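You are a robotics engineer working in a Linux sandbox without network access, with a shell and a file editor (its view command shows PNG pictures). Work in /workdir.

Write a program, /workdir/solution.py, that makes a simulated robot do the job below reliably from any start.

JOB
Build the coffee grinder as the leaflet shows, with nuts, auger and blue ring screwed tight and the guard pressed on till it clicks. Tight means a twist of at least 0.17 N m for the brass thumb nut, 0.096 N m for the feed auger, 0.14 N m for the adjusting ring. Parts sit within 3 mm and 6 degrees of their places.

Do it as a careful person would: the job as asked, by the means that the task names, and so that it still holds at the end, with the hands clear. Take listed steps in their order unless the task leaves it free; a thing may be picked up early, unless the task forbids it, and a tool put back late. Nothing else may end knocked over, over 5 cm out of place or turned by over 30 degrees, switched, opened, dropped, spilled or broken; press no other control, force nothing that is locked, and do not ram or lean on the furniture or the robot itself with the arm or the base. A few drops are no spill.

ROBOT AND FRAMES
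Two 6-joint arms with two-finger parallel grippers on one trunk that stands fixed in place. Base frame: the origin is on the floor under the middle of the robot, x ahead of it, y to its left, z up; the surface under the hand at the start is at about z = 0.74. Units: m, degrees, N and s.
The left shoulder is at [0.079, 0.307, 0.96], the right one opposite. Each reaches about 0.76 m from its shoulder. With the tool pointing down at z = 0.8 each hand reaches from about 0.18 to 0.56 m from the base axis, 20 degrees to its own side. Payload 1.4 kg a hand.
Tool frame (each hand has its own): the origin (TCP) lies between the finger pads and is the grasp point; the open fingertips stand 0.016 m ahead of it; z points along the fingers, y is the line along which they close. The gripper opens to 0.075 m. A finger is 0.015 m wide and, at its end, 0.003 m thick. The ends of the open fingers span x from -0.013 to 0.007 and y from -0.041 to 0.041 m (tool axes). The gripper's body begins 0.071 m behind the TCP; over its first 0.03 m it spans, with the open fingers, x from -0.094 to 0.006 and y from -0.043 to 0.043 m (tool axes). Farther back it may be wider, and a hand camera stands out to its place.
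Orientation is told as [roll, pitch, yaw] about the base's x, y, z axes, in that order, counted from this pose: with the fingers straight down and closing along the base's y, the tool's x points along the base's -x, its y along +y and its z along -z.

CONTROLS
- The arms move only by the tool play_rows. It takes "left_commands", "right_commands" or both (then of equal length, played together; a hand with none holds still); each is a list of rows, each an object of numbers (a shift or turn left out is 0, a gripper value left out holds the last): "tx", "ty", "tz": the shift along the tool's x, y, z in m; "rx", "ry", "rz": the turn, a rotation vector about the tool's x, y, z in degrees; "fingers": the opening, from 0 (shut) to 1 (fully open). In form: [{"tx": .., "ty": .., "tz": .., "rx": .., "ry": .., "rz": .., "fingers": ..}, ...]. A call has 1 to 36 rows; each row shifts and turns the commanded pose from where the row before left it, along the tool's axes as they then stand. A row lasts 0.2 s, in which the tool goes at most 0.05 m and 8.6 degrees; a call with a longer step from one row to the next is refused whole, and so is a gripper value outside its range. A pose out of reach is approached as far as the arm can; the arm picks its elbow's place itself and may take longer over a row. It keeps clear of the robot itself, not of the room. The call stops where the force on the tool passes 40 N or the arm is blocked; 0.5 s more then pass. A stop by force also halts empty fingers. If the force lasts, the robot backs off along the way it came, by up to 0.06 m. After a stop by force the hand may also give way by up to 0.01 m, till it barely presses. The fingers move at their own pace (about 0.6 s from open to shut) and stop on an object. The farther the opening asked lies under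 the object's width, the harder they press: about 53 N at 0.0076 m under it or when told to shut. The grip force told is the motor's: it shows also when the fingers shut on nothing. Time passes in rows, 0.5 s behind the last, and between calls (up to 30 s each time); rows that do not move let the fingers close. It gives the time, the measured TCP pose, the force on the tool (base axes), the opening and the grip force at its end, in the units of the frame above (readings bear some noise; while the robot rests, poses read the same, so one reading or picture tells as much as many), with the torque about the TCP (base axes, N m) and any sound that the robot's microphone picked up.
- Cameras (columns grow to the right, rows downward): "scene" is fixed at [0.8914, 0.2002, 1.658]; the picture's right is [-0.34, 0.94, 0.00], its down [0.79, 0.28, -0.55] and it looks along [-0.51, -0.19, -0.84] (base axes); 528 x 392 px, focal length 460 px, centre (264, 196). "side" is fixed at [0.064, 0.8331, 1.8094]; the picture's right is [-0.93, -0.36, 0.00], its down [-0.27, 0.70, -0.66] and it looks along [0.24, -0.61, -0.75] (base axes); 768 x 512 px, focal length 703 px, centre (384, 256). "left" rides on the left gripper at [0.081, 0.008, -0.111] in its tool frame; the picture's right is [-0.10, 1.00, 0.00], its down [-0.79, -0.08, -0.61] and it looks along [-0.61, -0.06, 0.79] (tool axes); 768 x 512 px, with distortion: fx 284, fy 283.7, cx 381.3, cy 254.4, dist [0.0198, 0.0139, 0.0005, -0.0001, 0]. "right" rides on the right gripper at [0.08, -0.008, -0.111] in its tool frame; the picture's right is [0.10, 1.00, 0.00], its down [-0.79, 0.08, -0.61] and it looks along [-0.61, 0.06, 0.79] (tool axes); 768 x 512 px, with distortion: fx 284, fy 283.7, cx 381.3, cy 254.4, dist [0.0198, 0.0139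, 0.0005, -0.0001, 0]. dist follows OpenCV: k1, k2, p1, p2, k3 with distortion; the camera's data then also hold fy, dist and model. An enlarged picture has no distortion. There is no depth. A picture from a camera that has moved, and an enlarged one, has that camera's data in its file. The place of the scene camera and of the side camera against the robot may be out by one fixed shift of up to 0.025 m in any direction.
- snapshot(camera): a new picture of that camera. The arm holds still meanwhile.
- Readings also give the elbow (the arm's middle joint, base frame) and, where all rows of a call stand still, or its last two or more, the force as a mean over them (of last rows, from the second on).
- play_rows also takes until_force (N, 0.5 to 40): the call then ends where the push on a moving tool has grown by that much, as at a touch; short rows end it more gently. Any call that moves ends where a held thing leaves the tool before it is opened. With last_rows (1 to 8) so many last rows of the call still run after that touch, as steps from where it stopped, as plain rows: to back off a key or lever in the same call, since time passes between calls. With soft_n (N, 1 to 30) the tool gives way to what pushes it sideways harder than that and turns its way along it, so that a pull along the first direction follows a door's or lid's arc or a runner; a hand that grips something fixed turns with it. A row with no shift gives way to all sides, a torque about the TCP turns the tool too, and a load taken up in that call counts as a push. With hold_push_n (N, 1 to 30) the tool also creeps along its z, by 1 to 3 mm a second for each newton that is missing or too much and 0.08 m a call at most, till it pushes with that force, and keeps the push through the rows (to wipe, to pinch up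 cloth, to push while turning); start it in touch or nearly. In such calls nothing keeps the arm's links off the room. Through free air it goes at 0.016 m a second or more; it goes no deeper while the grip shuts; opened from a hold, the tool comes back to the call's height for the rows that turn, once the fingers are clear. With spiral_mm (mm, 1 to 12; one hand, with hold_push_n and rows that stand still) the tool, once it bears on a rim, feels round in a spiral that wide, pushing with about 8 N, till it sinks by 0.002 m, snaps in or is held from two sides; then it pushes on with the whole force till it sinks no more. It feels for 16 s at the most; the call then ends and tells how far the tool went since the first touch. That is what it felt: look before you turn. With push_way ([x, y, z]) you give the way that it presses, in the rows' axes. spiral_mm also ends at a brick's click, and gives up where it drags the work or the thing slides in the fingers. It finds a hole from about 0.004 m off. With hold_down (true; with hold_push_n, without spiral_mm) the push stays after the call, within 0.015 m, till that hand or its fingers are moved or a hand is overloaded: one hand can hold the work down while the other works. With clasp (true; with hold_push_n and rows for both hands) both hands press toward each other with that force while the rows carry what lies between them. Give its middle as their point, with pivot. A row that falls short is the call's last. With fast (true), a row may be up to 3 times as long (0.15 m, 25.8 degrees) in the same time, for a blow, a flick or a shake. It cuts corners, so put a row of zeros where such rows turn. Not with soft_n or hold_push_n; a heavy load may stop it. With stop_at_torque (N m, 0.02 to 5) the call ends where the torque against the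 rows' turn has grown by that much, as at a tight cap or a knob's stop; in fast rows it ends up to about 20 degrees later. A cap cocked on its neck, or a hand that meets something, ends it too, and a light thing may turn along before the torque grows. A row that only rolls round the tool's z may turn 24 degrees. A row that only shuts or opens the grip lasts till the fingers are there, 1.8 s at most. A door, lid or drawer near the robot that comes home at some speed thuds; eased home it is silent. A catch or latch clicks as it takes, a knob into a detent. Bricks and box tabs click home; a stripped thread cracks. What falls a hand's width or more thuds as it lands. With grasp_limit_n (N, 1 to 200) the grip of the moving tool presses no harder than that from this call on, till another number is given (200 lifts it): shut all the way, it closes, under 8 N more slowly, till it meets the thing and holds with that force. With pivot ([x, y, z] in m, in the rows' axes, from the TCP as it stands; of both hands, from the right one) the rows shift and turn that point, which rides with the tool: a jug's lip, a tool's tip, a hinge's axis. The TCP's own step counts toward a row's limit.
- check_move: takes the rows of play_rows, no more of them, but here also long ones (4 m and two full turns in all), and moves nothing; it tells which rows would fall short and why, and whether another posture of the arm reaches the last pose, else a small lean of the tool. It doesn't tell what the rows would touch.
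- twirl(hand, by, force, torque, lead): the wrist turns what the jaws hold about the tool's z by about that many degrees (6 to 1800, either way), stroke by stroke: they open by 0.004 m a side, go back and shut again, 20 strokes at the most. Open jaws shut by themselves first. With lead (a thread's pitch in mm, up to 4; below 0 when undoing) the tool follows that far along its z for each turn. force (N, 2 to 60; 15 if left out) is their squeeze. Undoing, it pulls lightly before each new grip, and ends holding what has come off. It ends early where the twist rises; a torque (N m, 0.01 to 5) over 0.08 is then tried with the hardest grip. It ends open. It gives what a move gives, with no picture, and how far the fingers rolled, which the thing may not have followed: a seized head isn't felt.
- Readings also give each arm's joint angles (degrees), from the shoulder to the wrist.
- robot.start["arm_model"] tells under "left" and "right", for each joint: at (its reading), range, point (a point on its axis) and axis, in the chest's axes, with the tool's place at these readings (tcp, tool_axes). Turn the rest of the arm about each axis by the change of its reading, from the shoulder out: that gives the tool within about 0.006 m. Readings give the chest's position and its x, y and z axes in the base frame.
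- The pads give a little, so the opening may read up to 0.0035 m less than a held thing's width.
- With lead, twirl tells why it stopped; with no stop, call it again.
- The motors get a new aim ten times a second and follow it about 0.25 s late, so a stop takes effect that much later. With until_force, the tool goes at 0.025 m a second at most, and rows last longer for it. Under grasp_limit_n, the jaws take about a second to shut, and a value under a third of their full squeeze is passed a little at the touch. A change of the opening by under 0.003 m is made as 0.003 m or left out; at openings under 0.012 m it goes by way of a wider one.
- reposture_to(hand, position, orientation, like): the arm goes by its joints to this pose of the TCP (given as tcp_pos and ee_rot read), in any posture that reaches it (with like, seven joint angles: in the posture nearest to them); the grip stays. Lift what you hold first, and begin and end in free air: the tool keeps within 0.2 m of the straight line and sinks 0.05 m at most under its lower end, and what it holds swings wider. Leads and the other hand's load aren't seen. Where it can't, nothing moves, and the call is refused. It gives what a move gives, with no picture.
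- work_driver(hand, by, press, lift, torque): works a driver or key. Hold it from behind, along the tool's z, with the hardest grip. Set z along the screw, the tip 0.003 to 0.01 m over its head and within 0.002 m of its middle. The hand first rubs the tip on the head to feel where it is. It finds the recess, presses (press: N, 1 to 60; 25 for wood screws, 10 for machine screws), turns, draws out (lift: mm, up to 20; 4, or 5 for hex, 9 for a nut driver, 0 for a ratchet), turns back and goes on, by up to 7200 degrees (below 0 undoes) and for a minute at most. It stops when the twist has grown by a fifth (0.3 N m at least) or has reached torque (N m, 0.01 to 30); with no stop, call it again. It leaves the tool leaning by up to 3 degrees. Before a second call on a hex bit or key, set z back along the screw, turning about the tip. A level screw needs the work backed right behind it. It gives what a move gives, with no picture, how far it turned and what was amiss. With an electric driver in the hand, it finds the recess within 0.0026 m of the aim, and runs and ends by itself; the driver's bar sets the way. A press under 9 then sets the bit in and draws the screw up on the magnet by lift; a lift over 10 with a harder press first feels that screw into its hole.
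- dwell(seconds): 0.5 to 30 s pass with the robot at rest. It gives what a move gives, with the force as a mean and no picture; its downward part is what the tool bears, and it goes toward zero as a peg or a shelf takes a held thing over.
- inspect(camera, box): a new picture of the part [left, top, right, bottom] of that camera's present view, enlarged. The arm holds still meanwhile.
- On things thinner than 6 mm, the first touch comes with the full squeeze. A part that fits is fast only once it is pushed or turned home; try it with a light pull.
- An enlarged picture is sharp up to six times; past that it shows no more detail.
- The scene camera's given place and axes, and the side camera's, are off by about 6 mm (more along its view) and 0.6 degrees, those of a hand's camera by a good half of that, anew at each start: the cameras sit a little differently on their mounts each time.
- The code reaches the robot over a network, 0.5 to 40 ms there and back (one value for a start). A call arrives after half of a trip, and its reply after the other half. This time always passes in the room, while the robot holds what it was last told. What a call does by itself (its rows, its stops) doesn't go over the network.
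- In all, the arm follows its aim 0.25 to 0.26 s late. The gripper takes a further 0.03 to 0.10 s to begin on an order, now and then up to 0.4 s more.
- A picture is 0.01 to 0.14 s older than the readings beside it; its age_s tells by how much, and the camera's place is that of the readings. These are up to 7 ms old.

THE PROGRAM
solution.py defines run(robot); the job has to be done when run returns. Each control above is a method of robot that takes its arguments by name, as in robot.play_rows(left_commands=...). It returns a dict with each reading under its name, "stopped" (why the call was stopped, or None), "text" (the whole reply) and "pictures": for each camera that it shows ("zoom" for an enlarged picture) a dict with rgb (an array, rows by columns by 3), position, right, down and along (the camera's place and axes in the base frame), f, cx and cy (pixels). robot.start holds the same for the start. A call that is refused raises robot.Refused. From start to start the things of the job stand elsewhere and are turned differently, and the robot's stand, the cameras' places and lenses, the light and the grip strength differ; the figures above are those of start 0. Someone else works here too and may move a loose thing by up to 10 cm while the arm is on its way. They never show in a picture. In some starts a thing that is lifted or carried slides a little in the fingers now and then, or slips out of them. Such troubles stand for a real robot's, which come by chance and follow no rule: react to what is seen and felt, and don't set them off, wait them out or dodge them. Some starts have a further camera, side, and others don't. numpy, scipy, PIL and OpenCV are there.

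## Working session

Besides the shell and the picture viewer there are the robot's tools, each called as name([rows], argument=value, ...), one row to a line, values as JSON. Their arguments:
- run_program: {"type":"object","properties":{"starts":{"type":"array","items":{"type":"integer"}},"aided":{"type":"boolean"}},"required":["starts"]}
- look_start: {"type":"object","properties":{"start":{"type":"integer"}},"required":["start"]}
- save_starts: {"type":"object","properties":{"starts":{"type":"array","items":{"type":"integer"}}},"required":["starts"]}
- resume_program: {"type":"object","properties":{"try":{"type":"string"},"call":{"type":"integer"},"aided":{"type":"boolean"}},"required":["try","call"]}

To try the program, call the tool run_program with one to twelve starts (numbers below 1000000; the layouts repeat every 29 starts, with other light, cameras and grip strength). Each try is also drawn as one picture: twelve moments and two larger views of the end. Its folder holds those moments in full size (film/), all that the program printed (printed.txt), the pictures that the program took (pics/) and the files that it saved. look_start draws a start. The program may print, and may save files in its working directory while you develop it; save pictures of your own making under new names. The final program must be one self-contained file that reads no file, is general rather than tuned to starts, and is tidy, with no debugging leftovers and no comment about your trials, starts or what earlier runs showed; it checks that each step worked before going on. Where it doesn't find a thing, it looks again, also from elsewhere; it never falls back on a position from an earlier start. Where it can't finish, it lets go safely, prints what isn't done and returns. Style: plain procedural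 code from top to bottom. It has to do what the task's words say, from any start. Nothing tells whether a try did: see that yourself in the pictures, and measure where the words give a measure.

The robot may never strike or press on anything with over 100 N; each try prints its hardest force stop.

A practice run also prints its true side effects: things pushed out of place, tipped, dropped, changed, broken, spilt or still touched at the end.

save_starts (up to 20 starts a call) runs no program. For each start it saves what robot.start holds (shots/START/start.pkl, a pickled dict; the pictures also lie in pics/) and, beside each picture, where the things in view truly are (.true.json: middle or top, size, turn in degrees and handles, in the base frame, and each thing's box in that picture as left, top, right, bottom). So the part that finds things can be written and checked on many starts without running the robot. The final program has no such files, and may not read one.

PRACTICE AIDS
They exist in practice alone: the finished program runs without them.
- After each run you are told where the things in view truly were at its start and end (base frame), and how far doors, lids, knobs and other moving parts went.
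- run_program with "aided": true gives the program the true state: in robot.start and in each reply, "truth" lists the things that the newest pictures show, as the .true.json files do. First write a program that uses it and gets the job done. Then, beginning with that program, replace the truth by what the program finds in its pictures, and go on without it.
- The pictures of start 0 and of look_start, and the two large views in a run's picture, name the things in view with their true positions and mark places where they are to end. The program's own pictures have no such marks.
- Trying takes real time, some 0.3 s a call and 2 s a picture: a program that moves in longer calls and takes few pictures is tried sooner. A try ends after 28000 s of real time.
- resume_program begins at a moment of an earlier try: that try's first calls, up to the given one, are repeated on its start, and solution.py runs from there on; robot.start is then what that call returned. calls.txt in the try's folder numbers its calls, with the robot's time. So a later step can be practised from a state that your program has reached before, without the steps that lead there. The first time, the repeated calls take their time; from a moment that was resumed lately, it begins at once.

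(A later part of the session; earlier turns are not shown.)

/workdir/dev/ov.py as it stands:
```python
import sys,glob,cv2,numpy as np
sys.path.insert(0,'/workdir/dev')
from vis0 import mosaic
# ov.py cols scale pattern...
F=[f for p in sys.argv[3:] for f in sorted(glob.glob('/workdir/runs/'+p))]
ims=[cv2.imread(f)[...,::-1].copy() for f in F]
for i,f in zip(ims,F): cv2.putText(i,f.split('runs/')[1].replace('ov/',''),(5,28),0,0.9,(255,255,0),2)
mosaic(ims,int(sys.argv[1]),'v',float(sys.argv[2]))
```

```bash
cd /workdir; cat src/50_plan.py; cat dev/devkit.py dev/x6.py dev/lg.sh
```

```text
# ---------------------------------------------------------------- getting about

def things():
    held = [arm.held for arm in job.arms]
    return [item for item in job.things if item not in held]


def other(arm):
    return job.arms[arm is job.arms[0]]


def floor_under(points):
    """The height of the tallest thing within a finger's length of each point, the robot's own stand included."""
    floor = np.maximum(BOARD + 20 * MM, 0.84 - 6 * np.maximum(points[..., 0] - 0.15, 0))
    for item in things():
        top = (item.kind.hull[::5] @ item.pose[2, :3]).max() + item.pose[2, 3]
        floor = np.maximum(floor, top - 2 * np.maximum(flat_length(points - centre_of(item)) - item.kind.radius - 0.03, 0))
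    return floor


def hand_points(arm, pose):
    points = gripper_corners(arm.opening)
    if arm.held:
        points = np.concatenate([points, carried(arm.held.grasp, arm.held.kind.hull[::15])])
    return carried(pose, points)


def headroom(arm, pose):
    points = hand_points(arm, pose)
    return np.min(points[:, 2] - floor_under(points))


def arm_points(arm, joints):
    pose, points, _ = chain(arm, joints)
    return np.concatenate([hand_points(arm, pose), points[3:], [(points[2] + points[3]) / 2]])


def arms_apart(arm, joints, rival_joints):
    return np.linalg.norm(arm_points(arm, joints)[:, None] - arm_points(other(arm), rival_joints), axis=-1).min()


def park(arm):
    travel(arm, tool_pose([0.25, arm.side * 0.42, 0.95], 0), polite=False, pace=2)


def travel(arm, goal, opening=None, polite=True, pace=1):
    """Goes to a pose by the joints, with the shoulder raising the hand over all that lies between."""
    start, end = true_joints(arm), nearest_joints(arm, [goal])[0]
    path = np.linspace(start, end, 9)
    for joints in path:
        for _ in range(8):
            pose, points, _ = chain(arm, joints)
            missing = 18 * MM - headroom(arm, pose)
            if missing < 2 * MM:
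                break
            joints[1] -= missing / flat_length(pose[:3, 3] - points[1])
    if polite and min(arms_apart(arm, joints, true_joints(other(arm))) for joints in [*path, end]) < 0.09:
        park(other(arm))
    follow(arm, [*path, end], opening, learn=True, pace=pace)


def descend_to(arm, goal, opening=None):
    """Travels to a pose that lies among other things, the last of the way straight down."""
    missing = 18 * MM - headroom(arm, goal)
    travel(arm, shifted(goal, UP * missing * (missing > 6 * MM)), opening, pace=2 - 0.5 * bool(arm.held))
    if missing > 6 * MM:
        follow(arm, nearest_joints(arm, [shifted(goal, UP * height) for height in np.linspace(missing, 0, 5)[1:]]), learn=True)


def viewpoints(arm, point, yaw, distances, leans):
    """Poses with the fingers pointing at point, first those most nearly along yaw (from the arm's own bearing)."""
    for distance in distances:
        for share in (1, 0.7, 0.4, 0):
            for lean in leans:
                pose = tool_pose(point, bearing(arm, point) + share * yaw, lean * DEG) @ frame(None, -UP * distance)
                if postures(arm, pose)[1] > 0 and headroom(arm, pose) > 10 * MM:
                    yield pose


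def viewpoint(arm, point, yaw, distance):
    for pose in viewpoints(arm, point, yaw, distance + np.array([0, 0.04, 0.09]), (20, 30, 10, 40, 0, 50, -10)):
        return pose
    raise Failed("the %s hand finds no place to look from" % arm.name)


# ---------------------------------------------------------------- choosing grasps

SPINS = np.arange(0, 360, 5) * DEG
LEANS = np.arange(-180, 180, 5) * DEG
GRASP_TURNS = np.array([[tool_pose([0, 0, 0], spin, lean) for lean in LEANS] for spin in SPINS])
BITES = (7 * MM, 5 * MM, 3 * MM, 1.5 * MM)
SPARE = 9 * MM
HOVER = 5 * MM


def grasp_table(kind):
    """Tool poses in a part's axes by grip, spin and lean; each grip's width and how little it is liked."""
    table, widths, dislike = [], [], []
    for rank, grip in enumerate(kind.grips):
        for bite in BITES:
            table.append(GRASP_TURNS.copy())
            table[-1][..., :3, 3] = grip[:3] - GRASP_TURNS[..., :3, 2] * (TIP - bite)
            widths.append(grip[3])
            dislike.append(2 * min(rank, 2) + 4 * MM / bite)
    return np.array(table), widths, np.array(dislike)


def strain(arm, poses, width, rise, margin=0.0):
    """What it costs to stand at each pose and to rise from it; infinite where that can't be done."""
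    cost = np.full(poses.shape[:-2], np.inf)
    down = poses[..., 2, 2] < -0.4
    poses = poses[down]
    lowest = (poses[:, 2, :3] @ gripper_corners(width + SPARE).T + poses[:, 2, 3:]
             - np.tile([0, 0, 2, 8, 8, 8, 8, 8, 8, 8], 2) * MM).min(1)
    joints, room = postures(arm, poses)
    room = np.minimum(room, postures(arm, frame(None, UP * rise) @ poses)[1]) - margin
    lowest -= np.where(beside_boards(poses[:, :3, 3] + poses[:, :3, 2] * TIP) < -6 * MM, BOARD, TABLE)
    lean = np.arccos(np.clip(-poses[:, 2, 2], -1, 1))
    own = (lean / (30 * DEG)) ** 2 + (lean / (12 * DEG) - 1.8).clip(0, 1.6) ** 2 + ((joints[:, 4] - np.pi / 2) / (25 * DEG)) ** 2
    own += (joints[:, 5] / (80 * DEG)) ** 2 + 1.5 * np.exp(-room.clip(0) / (8 * DEG)) + 0.8 * poses[:, 2, 0]
    cost[down] = np.where((room > 0) & (lowest > 0.5 * MM), own + np.exp(-lowest.clip(0) / (2 * MM)), np.inf)
    return cost


def cloud_near(point, skip):
    clouds = [carried(item.pose, item.kind.hull) for item in things() + job.fittings
              if item is not skip and flat_length(centre_of(item) - point) < 0.16 + item.kind.radius]
    rim = grid(point - 0.05, point + 0.05, 3 * MM, BOARD - 1 * MM).reshape(-1, 3)
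    rim = rim[np.abs(beside_boards(rim) + 4 * MM) < 4 * MM]
    cloud = np.concatenate(clouds + [rim, job.clutter[flat_length(job.clutter - point) < 0.16], [UP * 9]])
    return cloud[(flat_length(cloud - point) < 0.06) | (np.arange(len(cloud)) % 3 == 0)]


def room_at(pose, opening, cloud):
    return clearance([gripper(pose, opening)], cloud).min()


def cramp(pose, width, cloud, own):
    """What the nearness of other things adds to a pick's cost."""
    room = np.inf
    for rise, spare in ((0, SPARE), (0, 2 * MM), (8 * MM, SPARE), (22 * MM, SPARE)):
        at = shifted(pose, UP * rise)
        room = min(room, room_at(at, width + spare, own) + (1 if rise or spare == SPARE else 4) * MM)
        if room > 1.5 * MM:
            room = min(room, room_at(at, width + spare, cloud))
        if room < 1.5 * MM:
            return np.inf
    return 3 * np.exp(-(room - 1.5 * MM) / (1.5 * MM))


def stop_height(pose, width, cloud, most):
    """How far above its seat a part has to be let go for the fingers to keep clear."""
    def clear(stop):
        return all(room_at(shifted(pose, UP * (stop + rise)), width + spare, cloud) > 1 * MM
                   for rise, spare in ((0, 5 * MM), (0, 0), (6 * MM, 5 * MM), (20 * MM, 5 * MM)))

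    if clear(0):
        return 0.0
    if most <= 0 or not clear(most):
        return np.inf
    low, high = 0.0, most
    while high - low > 0.7 * MM:
        low, high = (low, (low + high) / 2) if clear((low + high) / 2) else ((low + high) / 2, high)
    return high


def plan_with(arm, item, goal, entry, slants, bound):
    """The arm's best way to take a thing to goal, which it may reach turned as its folds allow, and slanted."""
    kind, folds = item.kind, item.kind.folds or len(SPINS)
    table, widths, dislike = grasp_table(kind)
    picks, places = item.pose @ table, goal @ table
    pick = np.array([strain(arm, poses, width, 30 * MM) for poses, width in zip(picks, widths)]) + dislike[:, None, None]
    if not np.isfinite(pick).any():
        return None
    place = np.array([strain(arm, poses, width, entry + 20 * MM, 3 * DEG) for poses, width in zip(places, widths)])
    for bad_arm, bad in item.refused:
        if bad_arm is arm:
            pick += 4 * (dot(picks[..., :3, 0], bad[:3, 0]) > 0.94)
    own, around, there = carried(item.pose, kind.hull), cloud_near(centre_of(item), item), cloud_near(goal[:3, 3], item)
    picked, stops, best = set(), {}, None
    for _ in range(1500):
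        best_pick, best_place = [costs.reshape(len(table), folds, -1, len(LEANS)).min(1) for costs in (pick, place)]
        total = np.array([best_pick + np.roll(best_place, -step, 2) + step ** 2 / 2 for step in slants])
        which, grip, spin, lean = np.unravel_index(total.argmin(), total.shape)
        if total.min() >= bound:
            break
        period, end_lean = len(SPINS) // folds, (lean + slants[which]) % len(LEANS)
        start = grip, spin + period * pick[grip, spin::period, lean].argmin(), lean
        end = grip, spin + period * place[grip, spin::period, end_lean].argmin(), end_lean
        before = pick[start] + place[end]
        if start not in picked:
            picked.add(start)
            pick[start] += cramp(picks[start], widths[grip], around, own)
        if end not in stops and np.isfinite(pick[start]):
            stops[end] = stop_height(places[end], widths[grip], there, entry - 3 * MM)
            place[end] += 1.2 * np.sqrt(stops[end] / (20 * MM))
        cost = total.min() + pick[start] + place[end] - before
        if cost < bound:
            bound = cost - 0.8
            best = Record(arm=arm, cost=cost, pick=picks[start], place=places[end], width=widths[grip],
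                          stop=stops[end], grasp=inverse(table[start]))
    return best


def plan(item, goal, entry=0.0, slants=(0,)):
    best = None
    for arm in sorted(job.arms, key=lambda arm: span(arm, centre_of(item))):
        if max(span(arm, centre_of(item)), span(arm, goal[:3, 3])) < 0.7 + item.kind.radius / 2:
            best = plan_with(arm, item, goal, entry, slants, best.cost if best else np.inf) or best
    return best


def cheapest(ways):
    return min(filter(None, ways), key=lambda way: way.cost, default=None)


def plan_move(item, goal):
    """The best way to set a part down at goal. One that is tipped on the way may be let go aslant, a spring on either end."""
    home, ways = item.pose, []
    tipped = abs(slant(home) - slant(goal)) > 30 * DEG
    for flip in (0, np.pi) if tipped and item.kind is SPRING else (0,):
        item.pose = home @ turned(np.eye(4), [flip, 0, 0], item.kind.middle)
        ways.append(plan(item, goal, slants=range(-4, 5) if tipped else (0,)))
    item.pose = home
    return cheapest(ways)


def free_room(skip, zone=None):
    """A map of the distance to the nearest other thing, and one of the distance to a step or the edge of the work area."""
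    taken = np.zeros(job.table.shape, bool) if zone is None else zone.copy()
    for item in things() + job.fittings:
        if item is not skip:
            taken[cell_of(carried(item.pose, item.kind.hull))] = True
    beside = beside_boards(job.cells)
    even = (beside < 0) | ((beside > 4 * MM) & between_boards(job.cells) & (cv2.erode(job.table, np.ones((25, 25))) > 0))
    return [cv2.distanceTransform(np.uint8(mask), cv2.DIST_L2, 5) * 4 * MM for mask in (~taken, even)]


def cell_of(points):
    index = np.int32(np.rint((points - job.cells[0, 0])[..., :2] / (4 * MM)))
    return tuple(np.moveaxis(np.clip(index, 0, np.array(job.table.shape) - 1), -1, 0))


def free_places(item, turns, nearest, zone):
    """Poses, turned as given, in which a part could be set down: handy for either hand or for both."""
    kind, cells = item.kind, job.cells[::2, ::2].reshape(-1, 3)
    gap, even = free_room(item, zone)
    cells = cells[(gap[cell_of(cells)] > 14 * MM) & (even[cell_of(cells)] > 10 * MM) & (cells[:, 0] > nearest - 0.04)]
    spans = [np.maximum(flat_length(cells - arm.square[0]), nearest) for arm in job.arms]
    poses = []
    for rotation in turns:
        hull = (kind.hull - kind.middle) @ rotation.T
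        foot = hull[hull[:, 2] < hull[:, 2].min() + 0.5 * MM]
        room = gap[cell_of(cells[:, None] + hull[::len(hull) // 60 + 1])].min(1)
        fits = (room > 11 * MM) & (even[cell_of(cells[:, None] + foot[::len(foot) // 30 + 1])].min(1) > 7 * MM)
        dislike = 2.5 * np.maximum(30 * MM - room, 0) + 0.1 * flat_length(cells - centre_of(item))
        for k in {np.argmin(np.where(fits, cost + dislike, np.inf)) for cost in (*spans, np.maximum(*spans))}:
            if fits[k]:
                middle = np.array([*cells[k, :2], ground_height(cells[k]) - hull[:, 2].min()])
                poses.append(frame(rotation, middle - rotation @ kind.middle))
    return poses


def plan_staging(item, number, bound, zone=None):
    """The best way to set a part down somewhere else first, if all in all that costs less than bound.
    One that can't be stood up from where it lies is laid down more handily."""
    kind, home, best = item.kind, item.pose, None
    fallen, yaws = slant(home) > 30 * DEG, [turn(UP * yaw * DEG) for yaw in range(0, 360, 45)]
    standing = free_places(item, yaws[:{0: 1, 1: 8, 3: 3}[kind.folds]], 0.45 if fallen else 0.34, zone)
    lying = free_places(item, [yaw @ turn([0, np.pi / 2, 0]) for yaw in yaws], 0.34, zone) if fallen else []
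    for places in (standing, lying):
        options = []
        for pose in places:
            item.pose = pose
            if places is lying:
                onward = cheapest(plan_move(item, goal) for goal in standing)
            else:
                onward = plan(item, seat_of(kind, number), kind.entry) if zone is None else None
            options.append((onward.cost if onward else 30 + 10 * min(span(arm, pose[:3, 3]) for arm in job.arms), pose))
        item.pose = home
        for onward, pose in sorted(options, key=lambda option: option[0]):
            way = plan_move(item, pose) if onward + 1.5 < bound else None
            if way and onward + 1 + 0.3 * way.cost < bound:
                bound, best = onward + 1 + 0.3 * way.cost, way
        if np.isfinite(bound):
            break
    return best

import re, pickle, time, sys, os, glob, json, functools, traceback
np.set_printoptions(precision=2,suppress=True,linewidth=170)
KINDS={k.name:k for k in [TRAY,BASE,PEG,REST]+LEAFLET}
def start_number(): return int(os.getcwd().split('start')[-1].split('_')[0])
TRUE=[]
class Proxy:
    def __init__(s,robot,calls=0): s.r=robot;s.keys=set();s.calls=calls;s.Refused=robot.Refused;s.start=robot.start
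    def __getattr__(s,name):
        def call(**k):
            out=getattr(s.r,name)(**k);s.calls+=1
            if out.get('truth'): TRUE[:]=out['truth']
            if 'clock' in out:
                odd=[l for l in out['text'].split('\n') if not any(l.startswith(w) for w in ('clock','left_','right_','chest'))and l.strip()]
                keys=set(out)-s.keys;s.keys|=keys
                if keys: say('NEW KEYS',{k:out[k] for k in keys if k not in ('pictures','truth','text')})
                shapes={re.sub(r'[-0-9.]+','#',l) for l in odd}-s.keys;s.keys|=shapes
                if out['stopped'] or shapes or any(w in out['text'] for w in ('click','thud','crack','reach','sound')): say('  !!',out['stopped'],*[l[:300] for l in odd])
            return out
        return call
T0=time.time()
LOGF=open('log.txt','w') if 'start' in os.getcwd() else sys.stdout
def say(*a):
    if not hasattr(job,'reply'): return
    if any(w in str(a[0]) for w in ('FAILED','GAVE','cpu','SEARCH')) and LOGF is not sys.stdout: print(job.robot.calls,*[str(x)[:100] for x in a[:4]])
    print('%d t%.0f r%.0f'%(job.robot.calls,job.reply['clock'],time.time()-T0),*a,flush=True,file=LOGF)
class Pk(pickle.Pickler):
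    def persistent_id(s,o):
        if isinstance(o,Record) and KINDS.get(getattr(o,'name',0)) is o: return ('kind',o.name)
        if isinstance(o,Proxy) or (isinstance(o,np.ndarray) and o.ndim>=2 and o.shape[:2]==(512,768)): return ('none',0)
    def reducer_override(s,o):
        return (dict,(),None,None,iter([('__rec',1),*vars(o).items()])) if isinstance(o,Record) else NotImplemented
class Un(pickle.Unpickler):
    def persistent_load(s,p): return KINDS[p[1]] if p[0]=='kind' else None
def revive(o,memo):
    if id(o) in memo: return memo[id(o)]
    if isinstance(o,dict) and o.get('__rec'):
        r=memo[id(o)]=Record();vars(r).update({k:revive(v,memo) for k,v in o.items() if k!='__rec'});return r
    if isinstance(o,(list,tuple)): return type(o)(revive(v,memo) for v in o)
    if isinstance(o,dict): return {k:revive(v,memo) for k,v in o.items()}
    return o
def thaw(f): raw=Un(f).load();return revive(raw,{})
def checkpoint(tag=''):
    job.reply={k:v for k,v in job.reply.items() if k!='pictures'}
    with open('ck%d.pkl'%job.robot.calls,'wb') as f: Pk(f).dump(job)
    say('CHECKPOINT',tag)
def upgrade():
    for o,d in [(job,dict(clicked=False,base_lost=False,clutter=np.zeros((0,3))))]+[(a,dict(push=np.zeros(3),width=0.0)) for a in job.arms]+[(i,dict(pressed=False)) for i in job.things]:
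        for k,v in d.items(): vars(o).setdefault(k,v)
    if hasattr(job,'fittings'): return
    job.boards.sort(key=lambda b:b.pose[1,3]);job.lost=[];job.searches=0;job.random=np.random.default_rng(1)
    job.fittings=[thing(k,b.pose@frame(None,np.array([x,y,8])*MM)) for b,f in zip(job.boards,BOARD_FITTINGS) for k,x,y in f]
    for a in job.arms: a.lag=LAG.copy()
def restore(robot,run,call):
    vars(job).update(vars(thaw(open(f'/workdir/runs/{run}/ck{call}.pkl','rb'))));job.robot=Proxy(robot,call)
    upgrade()
    for a in job.arms: a.lag=a.lag if a.lag.ndim==2 else LAG.copy();anchor(a)
def mm(v): return np.round(np.asarray(v)/MM,1)
def rel(P,Q):
    e=inverse(Q)@P;return '%s tilt %.1f spin %.1f'%(mm(e[:3,3]),slant(e)/DEG,heading(e[:,0])/DEG)
def describe(P):
    if P is None: return 'NONE'
    f=lambda T:'l%d r%d y%d'%(np.arcsin(-T[2,0])/DEG,np.arcsin(T[2,1])/DEG,wrap(heading(-T[:,0])-bearing(P.arm,T[:3,3]))/DEG)
    return '%s c%.1f [%s]->[%s] stop %.0f w%.0f g%s'%(P.arm.name[0],P.cost,f(P.pick),f(P.place),P.stop/MM,P.width/MM,np.round(P.grasp[:3,3]/MM))
def state(a): return 'F %s T %s open %.1f grip %.0f'%(a.force,a.torque,a.opening/MM,job.reply[a.name+'_grip_force'])
def wrap_log(name,after,before=None):
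    f=globals()[name]
    @functools.wraps(f)
    def g(*a,**k):
        b=before(*a,**k) if before else None
        out=f(*a,**k);after(out,b,*a,**k);return out
    globals()[name]=g
def draw(view,groups,size=384):
    im=(255*(view.rgb/255.)**0.7).astype(np.uint8)
    for solids,cover,col in groups:
        p,w=outline(solids,view.pose[:3,3],1.2*MM,cover)
        for q in pixels_of(view,p): cv2.circle(im,tuple(np.int32(np.clip(q,-5000,5000)*16)),20,col,-1,cv2.LINE_AA,4)
    return im
RECENT=[]
def _view(out,b,*a,**k):
    out.call=job.robot.calls;RECENT.append(out);del RECENT[:-3]
wrap_log('make_view',_view)
def snap(tag,n,item,pose,others=True):
    views=RECENT[-n:];own=placed(item.kind.solids,pose);rest=solids_of([i for i in built() if i is not item]) if others else []
    hands=[gripper(hand_pose(a),a.opening) for a in job.arms] if others else []
    ims=[draw(v,[(own,rest+hands,(255,0,0))]+([(rest,own+hands,(0,255,255))] if rest else [])) for v in views]
    os.makedirs('ov',exist_ok=True);name='ov/%03d_%s_%s'%(job.robot.calls,tag,item.kind.name.replace(' ','')[-8:])
    cv2.imwrite(name+'.jpg',np.hstack(ims)[...,::-1],[1,88])
    with open(name+'.pkl','wb') as f: Pk(f).dump(Record(png=[cv2.imencode('.jpg',v.rgb,[1,97,cv2.IMWRITE_JPEG_SAMPLING_FACTOR,cv2.IMWRITE_JPEG_SAMPLING_FACTOR_444])[1] for v in views],views=views,item=item,pose=pose,things=job.things,arms=job.arms,boards=job.boards,base=job.base))
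def _study(out,b,item): say('study',item.kind.name,'%.2f'%out,'moved',mm(centre_of(item)-b),'at',mm(centre_of(item)),'tilt %.0f'%(slant(item.pose)/DEG));snap('study',2,item,item.pose,False)
wrap_log('study',_study,lambda item:centre_of(item))
def _held(out,b,arm):
    it=arm.held;say(' held %.2f'%out,'views',np.array([v.score for v in RECENT[-2:]]),'grasp change',mm(it.grasp[:3,3]-b[0][:3,3]),turn_vector(it.grasp[:3,:3]@b[0][:3,:3].T)/DEG,'base',rel(job.base.pose,b[1]));snap('held',2,it,hand_pose(arm)@it.grasp)
wrap_log('sight_held',_held,lambda arm:(arm.held.grasp.copy(),job.base.pose.copy()))
def _seated(out,b,arm,item,*a):
    s=min(item.kind.seats,key=lambda s:norm((s-item.seat)[:3,3]));say(' seated',item.kind.name,'h %.1f sc %.2f'%(out[0]/MM,out[1]),np.array([v.score for v in RECENT[-2:]]),rel(item.seat,s),true_rel(item));snap('seat',2,item,item.pose)
wrap_log('sight_seated',_seated)
def _settle(out,b,arm,goal,point,*a,**k):
    e=pose_error(goal@frame(None,point),hand_pose(arm)@frame(None,point));say('  settle %d moves'%(job.robot.calls-b[0]),'from',mm(b[1][:3]),'to %.1f'%out,mm(e[:3]),e[3:]/DEG)
wrap_log('settle',_settle,lambda arm,goal,point,*a,**k:(job.robot.calls,pose_error(goal@frame(None,point),hand_pose(arm)@frame(None,point))))
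def _sink(out,b,arm,point,depth,*a,**k): say('  sink',mm(depth),'went',mm(carried(hand_pose(arm),point)-b),state(arm))
wrap_log('sink',_sink,lambda arm,point,*a,**k:carried(hand_pose(arm),point))
wrap_log('set_fingers',lambda out,b,arm,o,*a,**k: o==0 and say('  shut',state(arm)))
wrap_log('take',lambda *a:0,lambda item,way:say('take',item.kind.name,describe(way),'to',np.int32(way.place[:3,3]/MM)))
wrap_log('on_pin',lambda out,b,arm:say('  on pin',out,[round(norm((chain(arm,m[4])[0]-chain(arm,MOVES[b][2][1])[0])[:2,3])/MM,1) for m in MOVES[b:]]),lambda arm:len(MOVES))
MOVES=[]
def _send(out,b,arm,aims,*a,**k): MOVES.append((job.robot.calls,arm.name,b,arm.aim.copy(),arm.joints.copy(),arm.force,arm.torque,arm.opening,arm.held and arm.held.kind.name))
wrap_log('send',_send,lambda arm,*a,**k:(arm.aim.copy(),arm.joints.copy()))
def finish(): pickle.dump(MOVES,open('moves.pkl','wb'))
def _survey(out,b):
    for a in job.arms: say(a.name,a.offset/DEG,turn_vector(a.stand[:3,:3])/DEG,'lag',(a.lag/DEG).ravel())
    say(*['%s %s t%d r%.2f;'%(i.kind.name,np.int32(centre_of(i)/MM),slant(i.pose)/DEG,getattr(i,'rating',0)) for i in job.things])
wrap_log('survey',_survey)

def true_rel(item,pose=None):
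    B=[t for t in TRUE if t['name']==BASE.name];T=[t for t in TRUE if t['name']==item.kind.name]
    if not B or not T: return ''
    b=frame(turn(UP*B[0]['yaw']*DEG),[*B[0]['centre'][:2],TABLE]);own=carried(inverse(job.base.pose),carried(item.pose if pose is None else pose,item.kind.middle))
    t=min(T,key=lambda t:norm(carried(inverse(b),t['centre'])-own));c=carried(inverse(b),t['centre'])
    return '| TRUE %s z %.0f-%.0f tilt %s yaw %.0f'%(mm(c[:2]),*(np.array(t['foot_top_z'])-TABLE)/MM,t['tilt'],wrap((t['yaw']-B[0]['yaw'])*DEG)/DEG)
def _follow(out,b,arm,path,*a,**k):
    if 'stop_at_torque' in k: say('  stroke',out,state(arm),'%.0f'%((arm.joints[5]-b)/DEG))
wrap_log('follow',_follow,lambda arm,*a,**k:arm.joints[5])
wrap_log('tighten',lambda out,b,arm,*a:say('  tighten',out,'steps',[(round((m[3]-m[4])[5]/DEG,1),float(m[6][2])) for m in MOVES[b+1:-2]]),lambda *a:len(MOVES))
wrap_log('let_go',lambda out,b,arm,*a:say('  let go at z %.1f'%((out.pose[2,3]-job.base.pose[2,3])/MM),b),lambda arm,*a:state(arm))

def _entered(out,b,arm,n): say('  entered',out,mm((hand_pose(arm)@arm.held.grasp-seat_of(arm.held.kind,n))[:3,3]),'entry',mm(arm.held.kind.entry))
wrap_log('has_entered',_entered)
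def _glide(out,b,arm,goal,*a,**k):
    if 'push' in k: e=pose_error(hand_pose(arm),goal);say('  push',k['push'],state(arm),'off',mm(e[:3]),e[3:]/DEG,'z',mm(hand_pose(arm)[2,3]-TABLE))
wrap_log('glide',_glide)
wrap_log('stroke_plan',lambda o,b,item,low: say('screw %s %s run %d lean %d'%(item.kind.name,o.arm.name[0],len(o.poses)*5,180-slant(o.poses[0])/DEG)))
wrap_log('press_plan',lambda o,b,item,*a: say('press %s %s lean %d'%(item.kind.name,o[0].name[0],180-slant(o[1])/DEG)))
wrap_log('base_goal',lambda o,b: say('base %s goal %s'%(mm(job.base.pose[:2,3]),None if o[0] is None else (mm(o[0][:2]),mm(beside_boards(o[0]))))))
def _sb(out,b): say('study base',mm(job.base.pose[:3,3]),'%.0f'%(heading(job.base.pose[:,0])/DEG),rel(job.base.pose,b));snap('base',2,job.base,job.base.pose,False)
wrap_log('study_base',_sb,lambda:job.base.pose.copy())
wrap_log('search',lambda o,b,k:say('SEARCH',k.name,*['%s %s t%d r%.2f;'%(i.kind.name,np.int32(centre_of(i)/MM),slant(i.pose)/DEG,getattr(i,'rating',0)) for i in loose()]))
wrap_log('fit_part',lambda o,b,kind,n:checkpoint(kind.name+' cpu %.0f'%time.process_time()))
wrap_log('survey',lambda o,b:checkpoint('survey cpu %.0f'%time.process_time()))
wrap_log('bring_base',lambda o,b:checkpoint('base'))
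class Timeout(BaseException): pass
LIMIT=9e9
def traced(name):
    f=globals()[name]
    def g(*a):
        if time.time()-T0>LIMIT: raise Timeout()
        try: return f(*a)
        except Failed as e: say('FAILED',e,'@','<'.join(x.name for x in traceback.extract_tb(e.__traceback__)[::-1] if x.name!='g'));raise
        except Exception: traceback.print_exc(file=LOGF);raise
    globals()[name]=g
for n in ('fit_part','bring_base','survey','recover'): traced(n)
_start_up=start_up
def start_up(robot): _start_up(robot if isinstance(robot,Proxy) else Proxy(robot))
def restore_snap(robot,run,ck,call):
    vars(job).update(vars(thaw(open(f'/workdir/runs/{run}/ck{ck}.pkl','rb'))));job.robot=Proxy(robot,call)
    S=thaw(open(glob.glob(f'/workdir/runs/{run}/ov/%03d_*.pkl'%call)[0],'rb'))
    job.things,job.arms,job.boards,job.base=S.things,S.arms,S.boards,S.base;upgrade();take_readings(robot.start)
import resource
def _rays(out,b,views):
    with open('survey%d.pkl'%job.robot.calls,'wb') as f: Pk(f).dump(Record(png=[cv2.imencode('.jpg',v.rgb,[1,97,cv2.IMWRITE_JPEG_SAMPLING_FACTOR,cv2.IMWRITE_JPEG_SAMPLING_FACTOR_444])[1] for v in views],views=views,arms=job.arms))
wrap_log('matched_rays',_rays)
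STRIKES=[0,0]
def counted(name):
    f=globals()[name]
    def g(*a):
        if STRIKES[0]>=MOST or STRIKES[1]>=3*MOST: raise Timeout()
        STRIKES[0]+=1;STRIKES[1]+=1;out=f(*a);STRIKES[0]=0;STRIKES[1]-=1;return out
    globals()[name]=g
for n in ('fit_part','bring_base','survey'): counted(n)
_run=run
def run(robot):
    global LIMIT,MOST
    LIMIT,MOST=7000,3
    try: _run(robot)
    except Timeout: say('GAVE UP',STRIKES)
    finally: say('cpu %.0f rss %d'%(time.process_time(),resource.getrusage(0).ru_maxrss/1024));finish()
#!/bin/bash
# lg.sh run from to [width]
awk -v a=$2 -v b=$3 '$1+0>=a && $1+0<=b' /workdir/runs/*$1*/log.txt | grep -v 'NEW KEYS' | sed -E "s/(left|right) joints allow a turn about the tool's z of: \[[^]]*\]//; s/the commanded pose is now the measured one//g; s/ t[0-9]+ r[0-9]+ / /; s/  +/ /g; s/-0\. /0 /g; s/0\. /0 /g" | cut -c1-${4:-190}
```

```bash
cd /workdir; tail -45 runs/028_start99/log.txt | grep -v 'NEW KEYS' | cut -c1-220; ls runs/028_start99/ov | tail -12
```

```text
1163 t1659 r3575   settle 0 moves from [-0.6  0.4  0.2] to 0.5 [-0.6  0.4  0.2] [-0.01  0.07  0.2 ]
1164 t1660 r3576   settle 0 moves from [ 0.1  0.5 -0.6] to 0.6 [ 0.1  0.5 -0.6] [-0.02  0.14  0.2 ]
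1165 t1661 r3580   shut F [-1.3  0.1  1.2] T [-0.02  0.06  0.01] open 14.8 grip 16
1169 t1665 r3591  held 0.72 views [0.5  0.47] grasp change [ 1.9  0.1 -0.6] [ 0.25  0.19 -0.21] base [-1.1 -0.9 -0.7] tilt 0.4 spin 0.1
1174 t1675 r3608   settle 4 moves from [1.4 0.8 0.5] to 0.7 [-0.   0.   1.5] [ 0.2  -0.26  0.06]
1175 t1676 r3610   sink 10.5 went [ -3.6  -1.9 -14. ] F [-0.7 -0.5 -1.2] T [ 0.02  0.02 -0.01] open 14.8 grip 16
1175 t1676 r3610   entered True [-2.4 -1.3 -4.4] entry 6.0
1178 t1679 r3615   let go at z 85.5 F [ 0.4  0.6 -1.1] T [0.01 0.01 0.03] open 14.8 grip 16
1182 t1681 r3622  seated finger guard h 0.1 sc 0.24 [0.48 0.42] [-0.3  0.8  0.5] tilt 1.4 spin 120.1 
1182 t1681 r3624 press finger guard r lean 20
1186 t1687 r3633  seated finger guard h 0.3 sc 0.25 [0.47 0.45] [-0.2  0.7  0.6] tilt 2.1 spin 120.1 
1188 t1692 r3640   settle 0 moves from [-0.1 -1.1 -1. ] to 1.0 [-0.1 -1.1 -1. ] [-0.08 -0.07 -0.19]
1190 t1694 r3643   push [-0. -0. -5.] F [1.4 0.6 0.3] T [0.03 0.   0.01] open 45.5 grip 0 off [-5.9 -2.4 -4.5] [-0.68  1.42  0.17] z 111.0
1191 t1696 r3647   push [-0.  -0.  -9.5] F [ 0.4 -0.1  8.8] T [-0.01 -0.02  0.01] open 45.5 grip 0 off [-7.  -3.  -1.1] [-0.79  1.62  0.17] z 108.9
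1192 t1697 r3652   push [ -0.  -0. -14.] F [ 0.8  0.  12.1] T [-0.03  0.01  0.  ] open 45.5 grip 0 off [-7.5 -3.3  0.3] [-0.84  1.71  0.17] z 108.2
1193 t1698 r3658   push [ -0.   -0.  -18.5] F [-1.3 -0.4 13.3] T [-0.02 -0.04 -0.02] open 45.5 grip 0 off [-8.4 -3.8  0.2] [-0.95  1.9   0.17] z 107.4
1194 t1699 r3664   push [ -0.  -0. -23.] F [-0.5  0.  20.7] T [ 0.02 -0.08 -0.01] open 45.5 grip 0 off [-9.7 -4.9 -0.5] [-1.15  2.09  0.14] z 105.9
1195 t1700 r3669   push [ -0.   -0.  -27.5] F [-1.4  0.  22.9] T [ 0.04 -0.1  -0.02] open 45.5 grip 0 off [-12.2  -6.4  -0.6] [-1.47  2.61  0.14] z 104.3
1196 t1702 r3675   push [ -0.  -0. -32.] F [ 0.1 -0.6 27. ] T [ 0.05 -0.14 -0.02] open 45.5 grip 0 off [-14.4  -7.7  -0.5] [-1.7   2.96  0.16] z 102.8
1197 t1703 r3681   push [ -0.   -0.  -36.5] F [ 0.7 -1.3 27.9] T [ 0.05 -0.24 -0.02] open 45.5 grip 0 off [-16.8  -9.1  -3.7] [-2.09  3.65  0.15] z 98.1
1198 t1703 r3688   !! stopped in row 3 (right hand): the arm was blocked (hand on something outside); the commanded pose is now the measured one right joints allow a turn about the tool's z of: [120.0, -110.0] stops so f
1200 t1706 r3694   push [ -0.  -0. -41.] F [-0.6  0.   1.6] T [0.03 0.01 0.02] open 45.5 grip 0 off [-12.3  -6.1  10.9] [-1.2   2.08  0.21] z 108.0
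1205 t1709 r3707  seated finger guard h 0.3 sc 0.16 [0.4  0.41] [0.  0.7 0.6] tilt 0.5 spin 120.1 
1209 t1717 r3720  seated finger guard h -0.2 sc 0.16 [0.46 0.43] [-0.1  0.6  0.2] tilt 0.3 spin 120.1 
1212 t1724 r3730  seated finger guard h -0.3 sc 0.15 [0.44 0.43] [-0.1  0.6  0. ] tilt 0.5 spin 120.1 
1212 t1724 r3731 FAILED the finger guard isn't on its place @ confirm<press<fit_part
1216 t1732 r3742 study finger guard 0.24 moved [  3.    5.8 -89.9] at [501.4 -46.  752.1] tilt 0
1258 t1786 r3816 SEARCH finger guard finger guard [ 655 -140  753] t0 r0.15;
1262 t1797 r3828 study finger guard -0.02 moved [-4.2  6.9 -2. ] at [ 651.2 -133.4  751. ] tilt 0
1304 t1851 r3910 SEARCH finger guard finger guard [ 635 -150  752] t0 r0.11;
1308 t1865 r3927 study finger guard 0.15 moved [5.7 0.9 5.6] at [ 641.6 -149.2  758.4] tilt 0
1350 t1919 r4018 SEARCH finger guard finger guard [787 164 750] t0 r0.01;
1354 t1930 r4029 study finger guard 0.03 moved [ 2.5 -3.6  2.8] at [790.3 160.8 752.9] tilt 0
1396 t1984 r4113 SEARCH finger guard finger guard [ 654 -139  753] t0 r0.08;
1400 t1996 r4129 study finger guard 0.05 moved [-5.4 -2.4  0.8] at [ 648.8 -141.9  754.1] tilt 0
1442 t2050 r4214 SEARCH finger guard finger guard [776 455 753] t0 r0.01;
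1446 t2061 r4225 study finger guard 0.20 moved [-7.6  5.5 -0.8] at [768.9 461.1 752.2] tilt 0
1446 t2061 r4226 FAILED no hand can bring the finger guard to its place @ fetch<fit_part
1450 t2064 r4231 study finger guard 0.26 moved [ 3.2 -5.5 -0.7] at [772.1 455.5 751.5] tilt 0
1492 t2120 r4318 SEARCH finger guard finger guard [738 635 752] t0 r0.24;
1496 t2131 r4329 study finger guard 0.28 moved [ 0.5  1.6 -0.2] at [739.5 637.5 751.8] tilt 0
1496 t2131 r4330 FAILED no hand can bring the finger guard to its place @ fetch<fit_part
1496 t2131 r4330 GAVE UP [3, 3]
1496 t2131 r4330 cpu 282 rss 297
923_study_rcarrier.jpg
923_study_rcarrier.pkl
946_study_rcarrier.jpg
946_study_rcarrier.pkl
958_held_rcarrier.jpg
958_held_rcarrier.pkl
969_seat_rcarrier.jpg
969_seat_rcarrier.pkl
973_study_ringburr.jpg
973_study_ringburr.pkl
991_held_ringburr.jpg
991_held_ringburr.pkl
```

```bash
cd /workdir; rm -f pics/v.png; python3 dev/ov.py 2 0.55 'runs/028_start99/ov/1169_*.jpg' 'runs/028_start99/ov/1182_*.jpg' 'runs/028_start99/ov/1186_*.jpg' 'runs/028_start99/ov/1205_*.jpg'; dev/lg.sh 028_start99 940 1165 170 | grep -v settle | grep -v stroke | grep -v shut
```

```text
940 let go at z 6.8 F [-1.1 0.8 3.2] T [-0.03 0.06 0 ] open 51.1 grip 16
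946 study burr carrier 0.67 moved [-0.6 0.8 -0.9] at [ 475.5 -242.3 758.3] tilt 0
946 take burr carrier r c2.1 [l20 r0 y7]->[l19 r0 y31] stop 0 w52 g[ 6. 0 24.] to [497 -53 819]
958 held 0.63 views [0.68 0.62] grasp change [-0.1 0.1 -0.7] [-0.02 -0.05 0.03] base [-0.3 -0.8 -0.8] tilt 0.1 spin 0.0
962 sink 12.0 went [ -2.7 -1.7 -11.3] F [-1.5 -0.2 -0.5] T [-0.05 0.02 -0.06] open 51.1 grip 16
962 entered True [-0.9 -0.7 2.6] entry 8.9
965 let go at z 55.9 F [2.3 0.8 0.5] T [ 0.01 0.04 -0.01] open 51.1 grip 16
969 seated burr carrier h 0.4 sc 0.63 [0.57 0.56] [-0.1 0.7 0.6] tilt 0.2 spin 120.1 | TRUE [-0.2 10.3] z 55-78 tilt 0 yaw 0
969 CHECKPOINT burr carrier cpu 169
973 study ring burr 0.68 moved [ 0.9 0.4 -0.5] at [572.7 311.9 759.1] tilt 0
973 take ring burr l c4.6 [l30 r0 y2]->[l29 r0 y0] stop 12 w43 g[ 9. 0 24.] to [495 -48 823]
991 held 0.77 views [0.62 0.7 ] grasp change [-0.4 0.1 -0.7] [ 0.1 0.19 -0.16] base [ 2. -2.7 -0.2] tilt 0.2 spin 0.1
1000 sink 11.9 went [-1.3 1.2 -9.5] F [-0.9 0 1.9] T [ 0.06 -0.04 0 ] open 42.5 grip 16
1000 entered True [-0.7 0.7 14.7] entry 19.3
1003 let go at z 73.0 F [ 0.6 -1.4 0.6] T [0.02 0.04 0.02] open 42.5 grip 16
1007 seated ring burr h -0.4 sc 0.69 [0.6 0.65] [-0.2 0.9 0.2] tilt 0.2 spin 120.1 | TRUE [-0.5 0.9] z 58-81 tilt 0 yaw -102
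1007 CHECKPOINT ring burr cpu 177
1012 study adjusting ring 0.72 moved [ 1.1 0.7 -0.4] at [ 556.5 -189.5 755.3] tilt 0
1012 take adjusting ring r c2.1 [l19 r0 y-23]->[l20 r0 y-2] stop 0 w59 g[ 4. 0 20.] to [496 -56 834]
1028 held 0.68 views [0.65 0.64] grasp change [ 0.1 0.3 -1. ] [ 0.14 0.09 -0.15] base [-0.7 2.7 -0.7] tilt 0.3 spin -0.2
1034 sink 12.5 went [ -2.6 -1.6 -10 ] F [-0.7 -0.6 1.9] T [0.09 0.01 0.01] open 58.5 grip 17
1037 held 0.64 views [0.62 0.62] grasp change [-0.1 0.1 -0.1] [-0.02 -0.96 0.04] base [0.1 0.2 0.3] tilt 0.2 spin -0.1
1037 entered True [-0.5 -0.5 4. ] entry 8.6
1040 let go at z 77.8 F [-2.1 -0.6 0.4] T [0.06 0.02 0 ] open 58.5 grip 16
1044 seated adjusting ring h 3.9 sc 0.67 [0.52 0.52] [-0.3 0.3 4.5] tilt 0.2 spin 120.1 | TRUE [0 0.] z 78-94 tilt 0 yaw 137
1044 screw adjusting ring r run 175 lean 15
1047 seated adjusting ring h 4.0 sc 0.61 [0.53 0.51] [-0.4 0.3 4.6] tilt 0.3 spin 120.1 | TRUE [0 0.] z 78-94 tilt 0 yaw 137
1068 seated adjusting ring h 0.2 sc 0.65 [0.5 0.51] [-0.4 1. 0.8] tilt 0.2 spin 120.1 | TRUE [-0.5 0.9] z 74-90 tilt 0 yaw -177
1070 !! stopped in row 5 (right hand): the torque grew by the amount asked; stopped in row 5 (right hand): the torque grew by the amount asked; 
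1076 seated adjusting ring h -0.1 sc 0.66 [0.49 0.5 ] [-0.3 0.5 0.5] tilt 0.3 spin 120.1 | TRUE [0 0.] z 74-90 tilt 0 yaw 158
1098 tighten True steps [(np.float64(1.1), 0.13), (np.float64(1.0), 0.13), (np.float64(1.1), 0.14), (np.float64(1.3), 0.13), (np.float64(1.4), 0.19), (np.float64(1.3), 0.
1102 seated adjusting ring h -0.2 sc 0.61 [0.53 0.52] [-0.1 0.7 0.4] tilt 0.3 spin 120.1 | TRUE [0 0.] z 74-90 tilt 0 yaw 135
1102 CHECKPOINT adjusting ring cpu 197
1106 study hopper gasket 0.62 moved [ 0.8 0.1 -0.6] at [ 566.4 -322.1 752.9] tilt 0
1106 take hopper gasket r c3.2 [l20 r0 y-14]->[l20 r0 y-13] stop 2 w49 g[ 3. 0 20.] to [494 -52 843]
1117 held 0.72 views [0.61 0.66] grasp change [-0.8 0.3 0.1] [-1.15 -0.09 -5.03] base [ 1.5 -0.8 -0.3] tilt 0.2 spin 0.1
1127 sink 11.3 went [-1.7 -1. -9. ] F [-0.7 -0.4 1.1] T [0 0.02 0.02] open 42.2 grip 2
1127 entered True [0.2 0 1.3] entry 5.5
1130 let go at z 86.0 F [2.8 1.4 0.7] T [-0.04 -0.01 -0.07] open 42.2 grip 1
1134 seated hopper gasket h -1.0 sc 0.28 [0.43 0.45] [0 0.6 -0.7] tilt 0.9 spin 120.1 | TRUE [-1.6 -3.2] z 104-115 tilt 2 yaw -20
1134 CHECKPOINT hopper gasket cpu 205
1138 study finger guard 0.62 moved [ 0.6 -0.2 0 ] at [ 665.9 -353.1 760 ] tilt 0
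1138 take finger guard r c6.0 [l34 r0 y0]->[l35 r0 y0] stop 0 w16 g[ 9. 0 22.] to [ 479 -260 770]
1152 let go at z 8.3 F [-0.2 -0.6 2.9] T [-0.01 0.09 0.03] open 14.8 grip 16
1158 study finger guard 0.74 moved [-1.5 0.3 0.6] at [ 484.5 -259.6 760.4] tilt 0
1158 take finger guard r c1.9 [l20 r0 y-2]->[l20 r0 y1] stop 0 w16 g[ 5. 0 24.] to [497 -53 854]Traceback (most recent call last):
  File "/workdir/dev/ov.py", line 8, in <module>
    mosaic(ims,int(sys.argv[1]),'v',float(sys.argv[2]))
    ~~~~~~^^^^^^^^^^^^^^^^^^^^^^^^^^^^^^^^^^^^^^^^^^^^^
  File "/workdir/dev/vis0.py", line 29, in mosaic
    h=max(i.shape[0] for i in ims); w=max(i.shape[1] for i in ims)
ValueError: max() iterable argument is empty
```

View /workdir/pics/v.png

```text
The path /workdir/pics/v.png does not exist. Please provide a valid path.
```

```bash
cd /workdir; cat dev/ov.py; ls runs/028_start99/ov | sort -n | tail -30 | grep jpg
```

```text
import sys,glob,cv2,numpy as np
sys.path.insert(0,'/workdir/dev')
from vis0 import mosaic
# ov.py cols scale pattern...
F=[f for p in sys.argv[3:] for f in sorted(glob.glob('/workdir/runs/'+p))]
ims=[cv2.imread(f)[...,::-1].copy() for f in F]
for i,f in zip(ims,F): cv2.putText(i,f.split('runs/')[1].replace('ov/',''),(5,28),0,0.9,(255,255,0),2)
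mosaic(ims,int(sys.argv[1]),'v',float(sys.argv[2]))
1158_study_gerguard.jpg
1169_held_gerguard.jpg
1182_seat_gerguard.jpg
1186_seat_gerguard.jpg
1205_seat_gerguard.jpg
1209_seat_gerguard.jpg
1212_seat_gerguard.jpg
1216_study_gerguard.jpg
1262_study_gerguard.jpg
1308_study_gerguard.jpg
1354_study_gerguard.jpg
1400_study_gerguard.jpg
1446_study_gerguard.jpg
1450_study_gerguard.jpg
1496_study_gerguard.jpg
```

```bash
cd /workdir; rm -f pics/v.png; python3 dev/ov.py 1 0.7 '028_start99/ov/1134_*.jpg' '028_start99/ov/1169_*.jpg' '028_start99/ov/1186_*.jpg' '028_start99/ov/1205_*.jpg'
```

```text
(no output)
```

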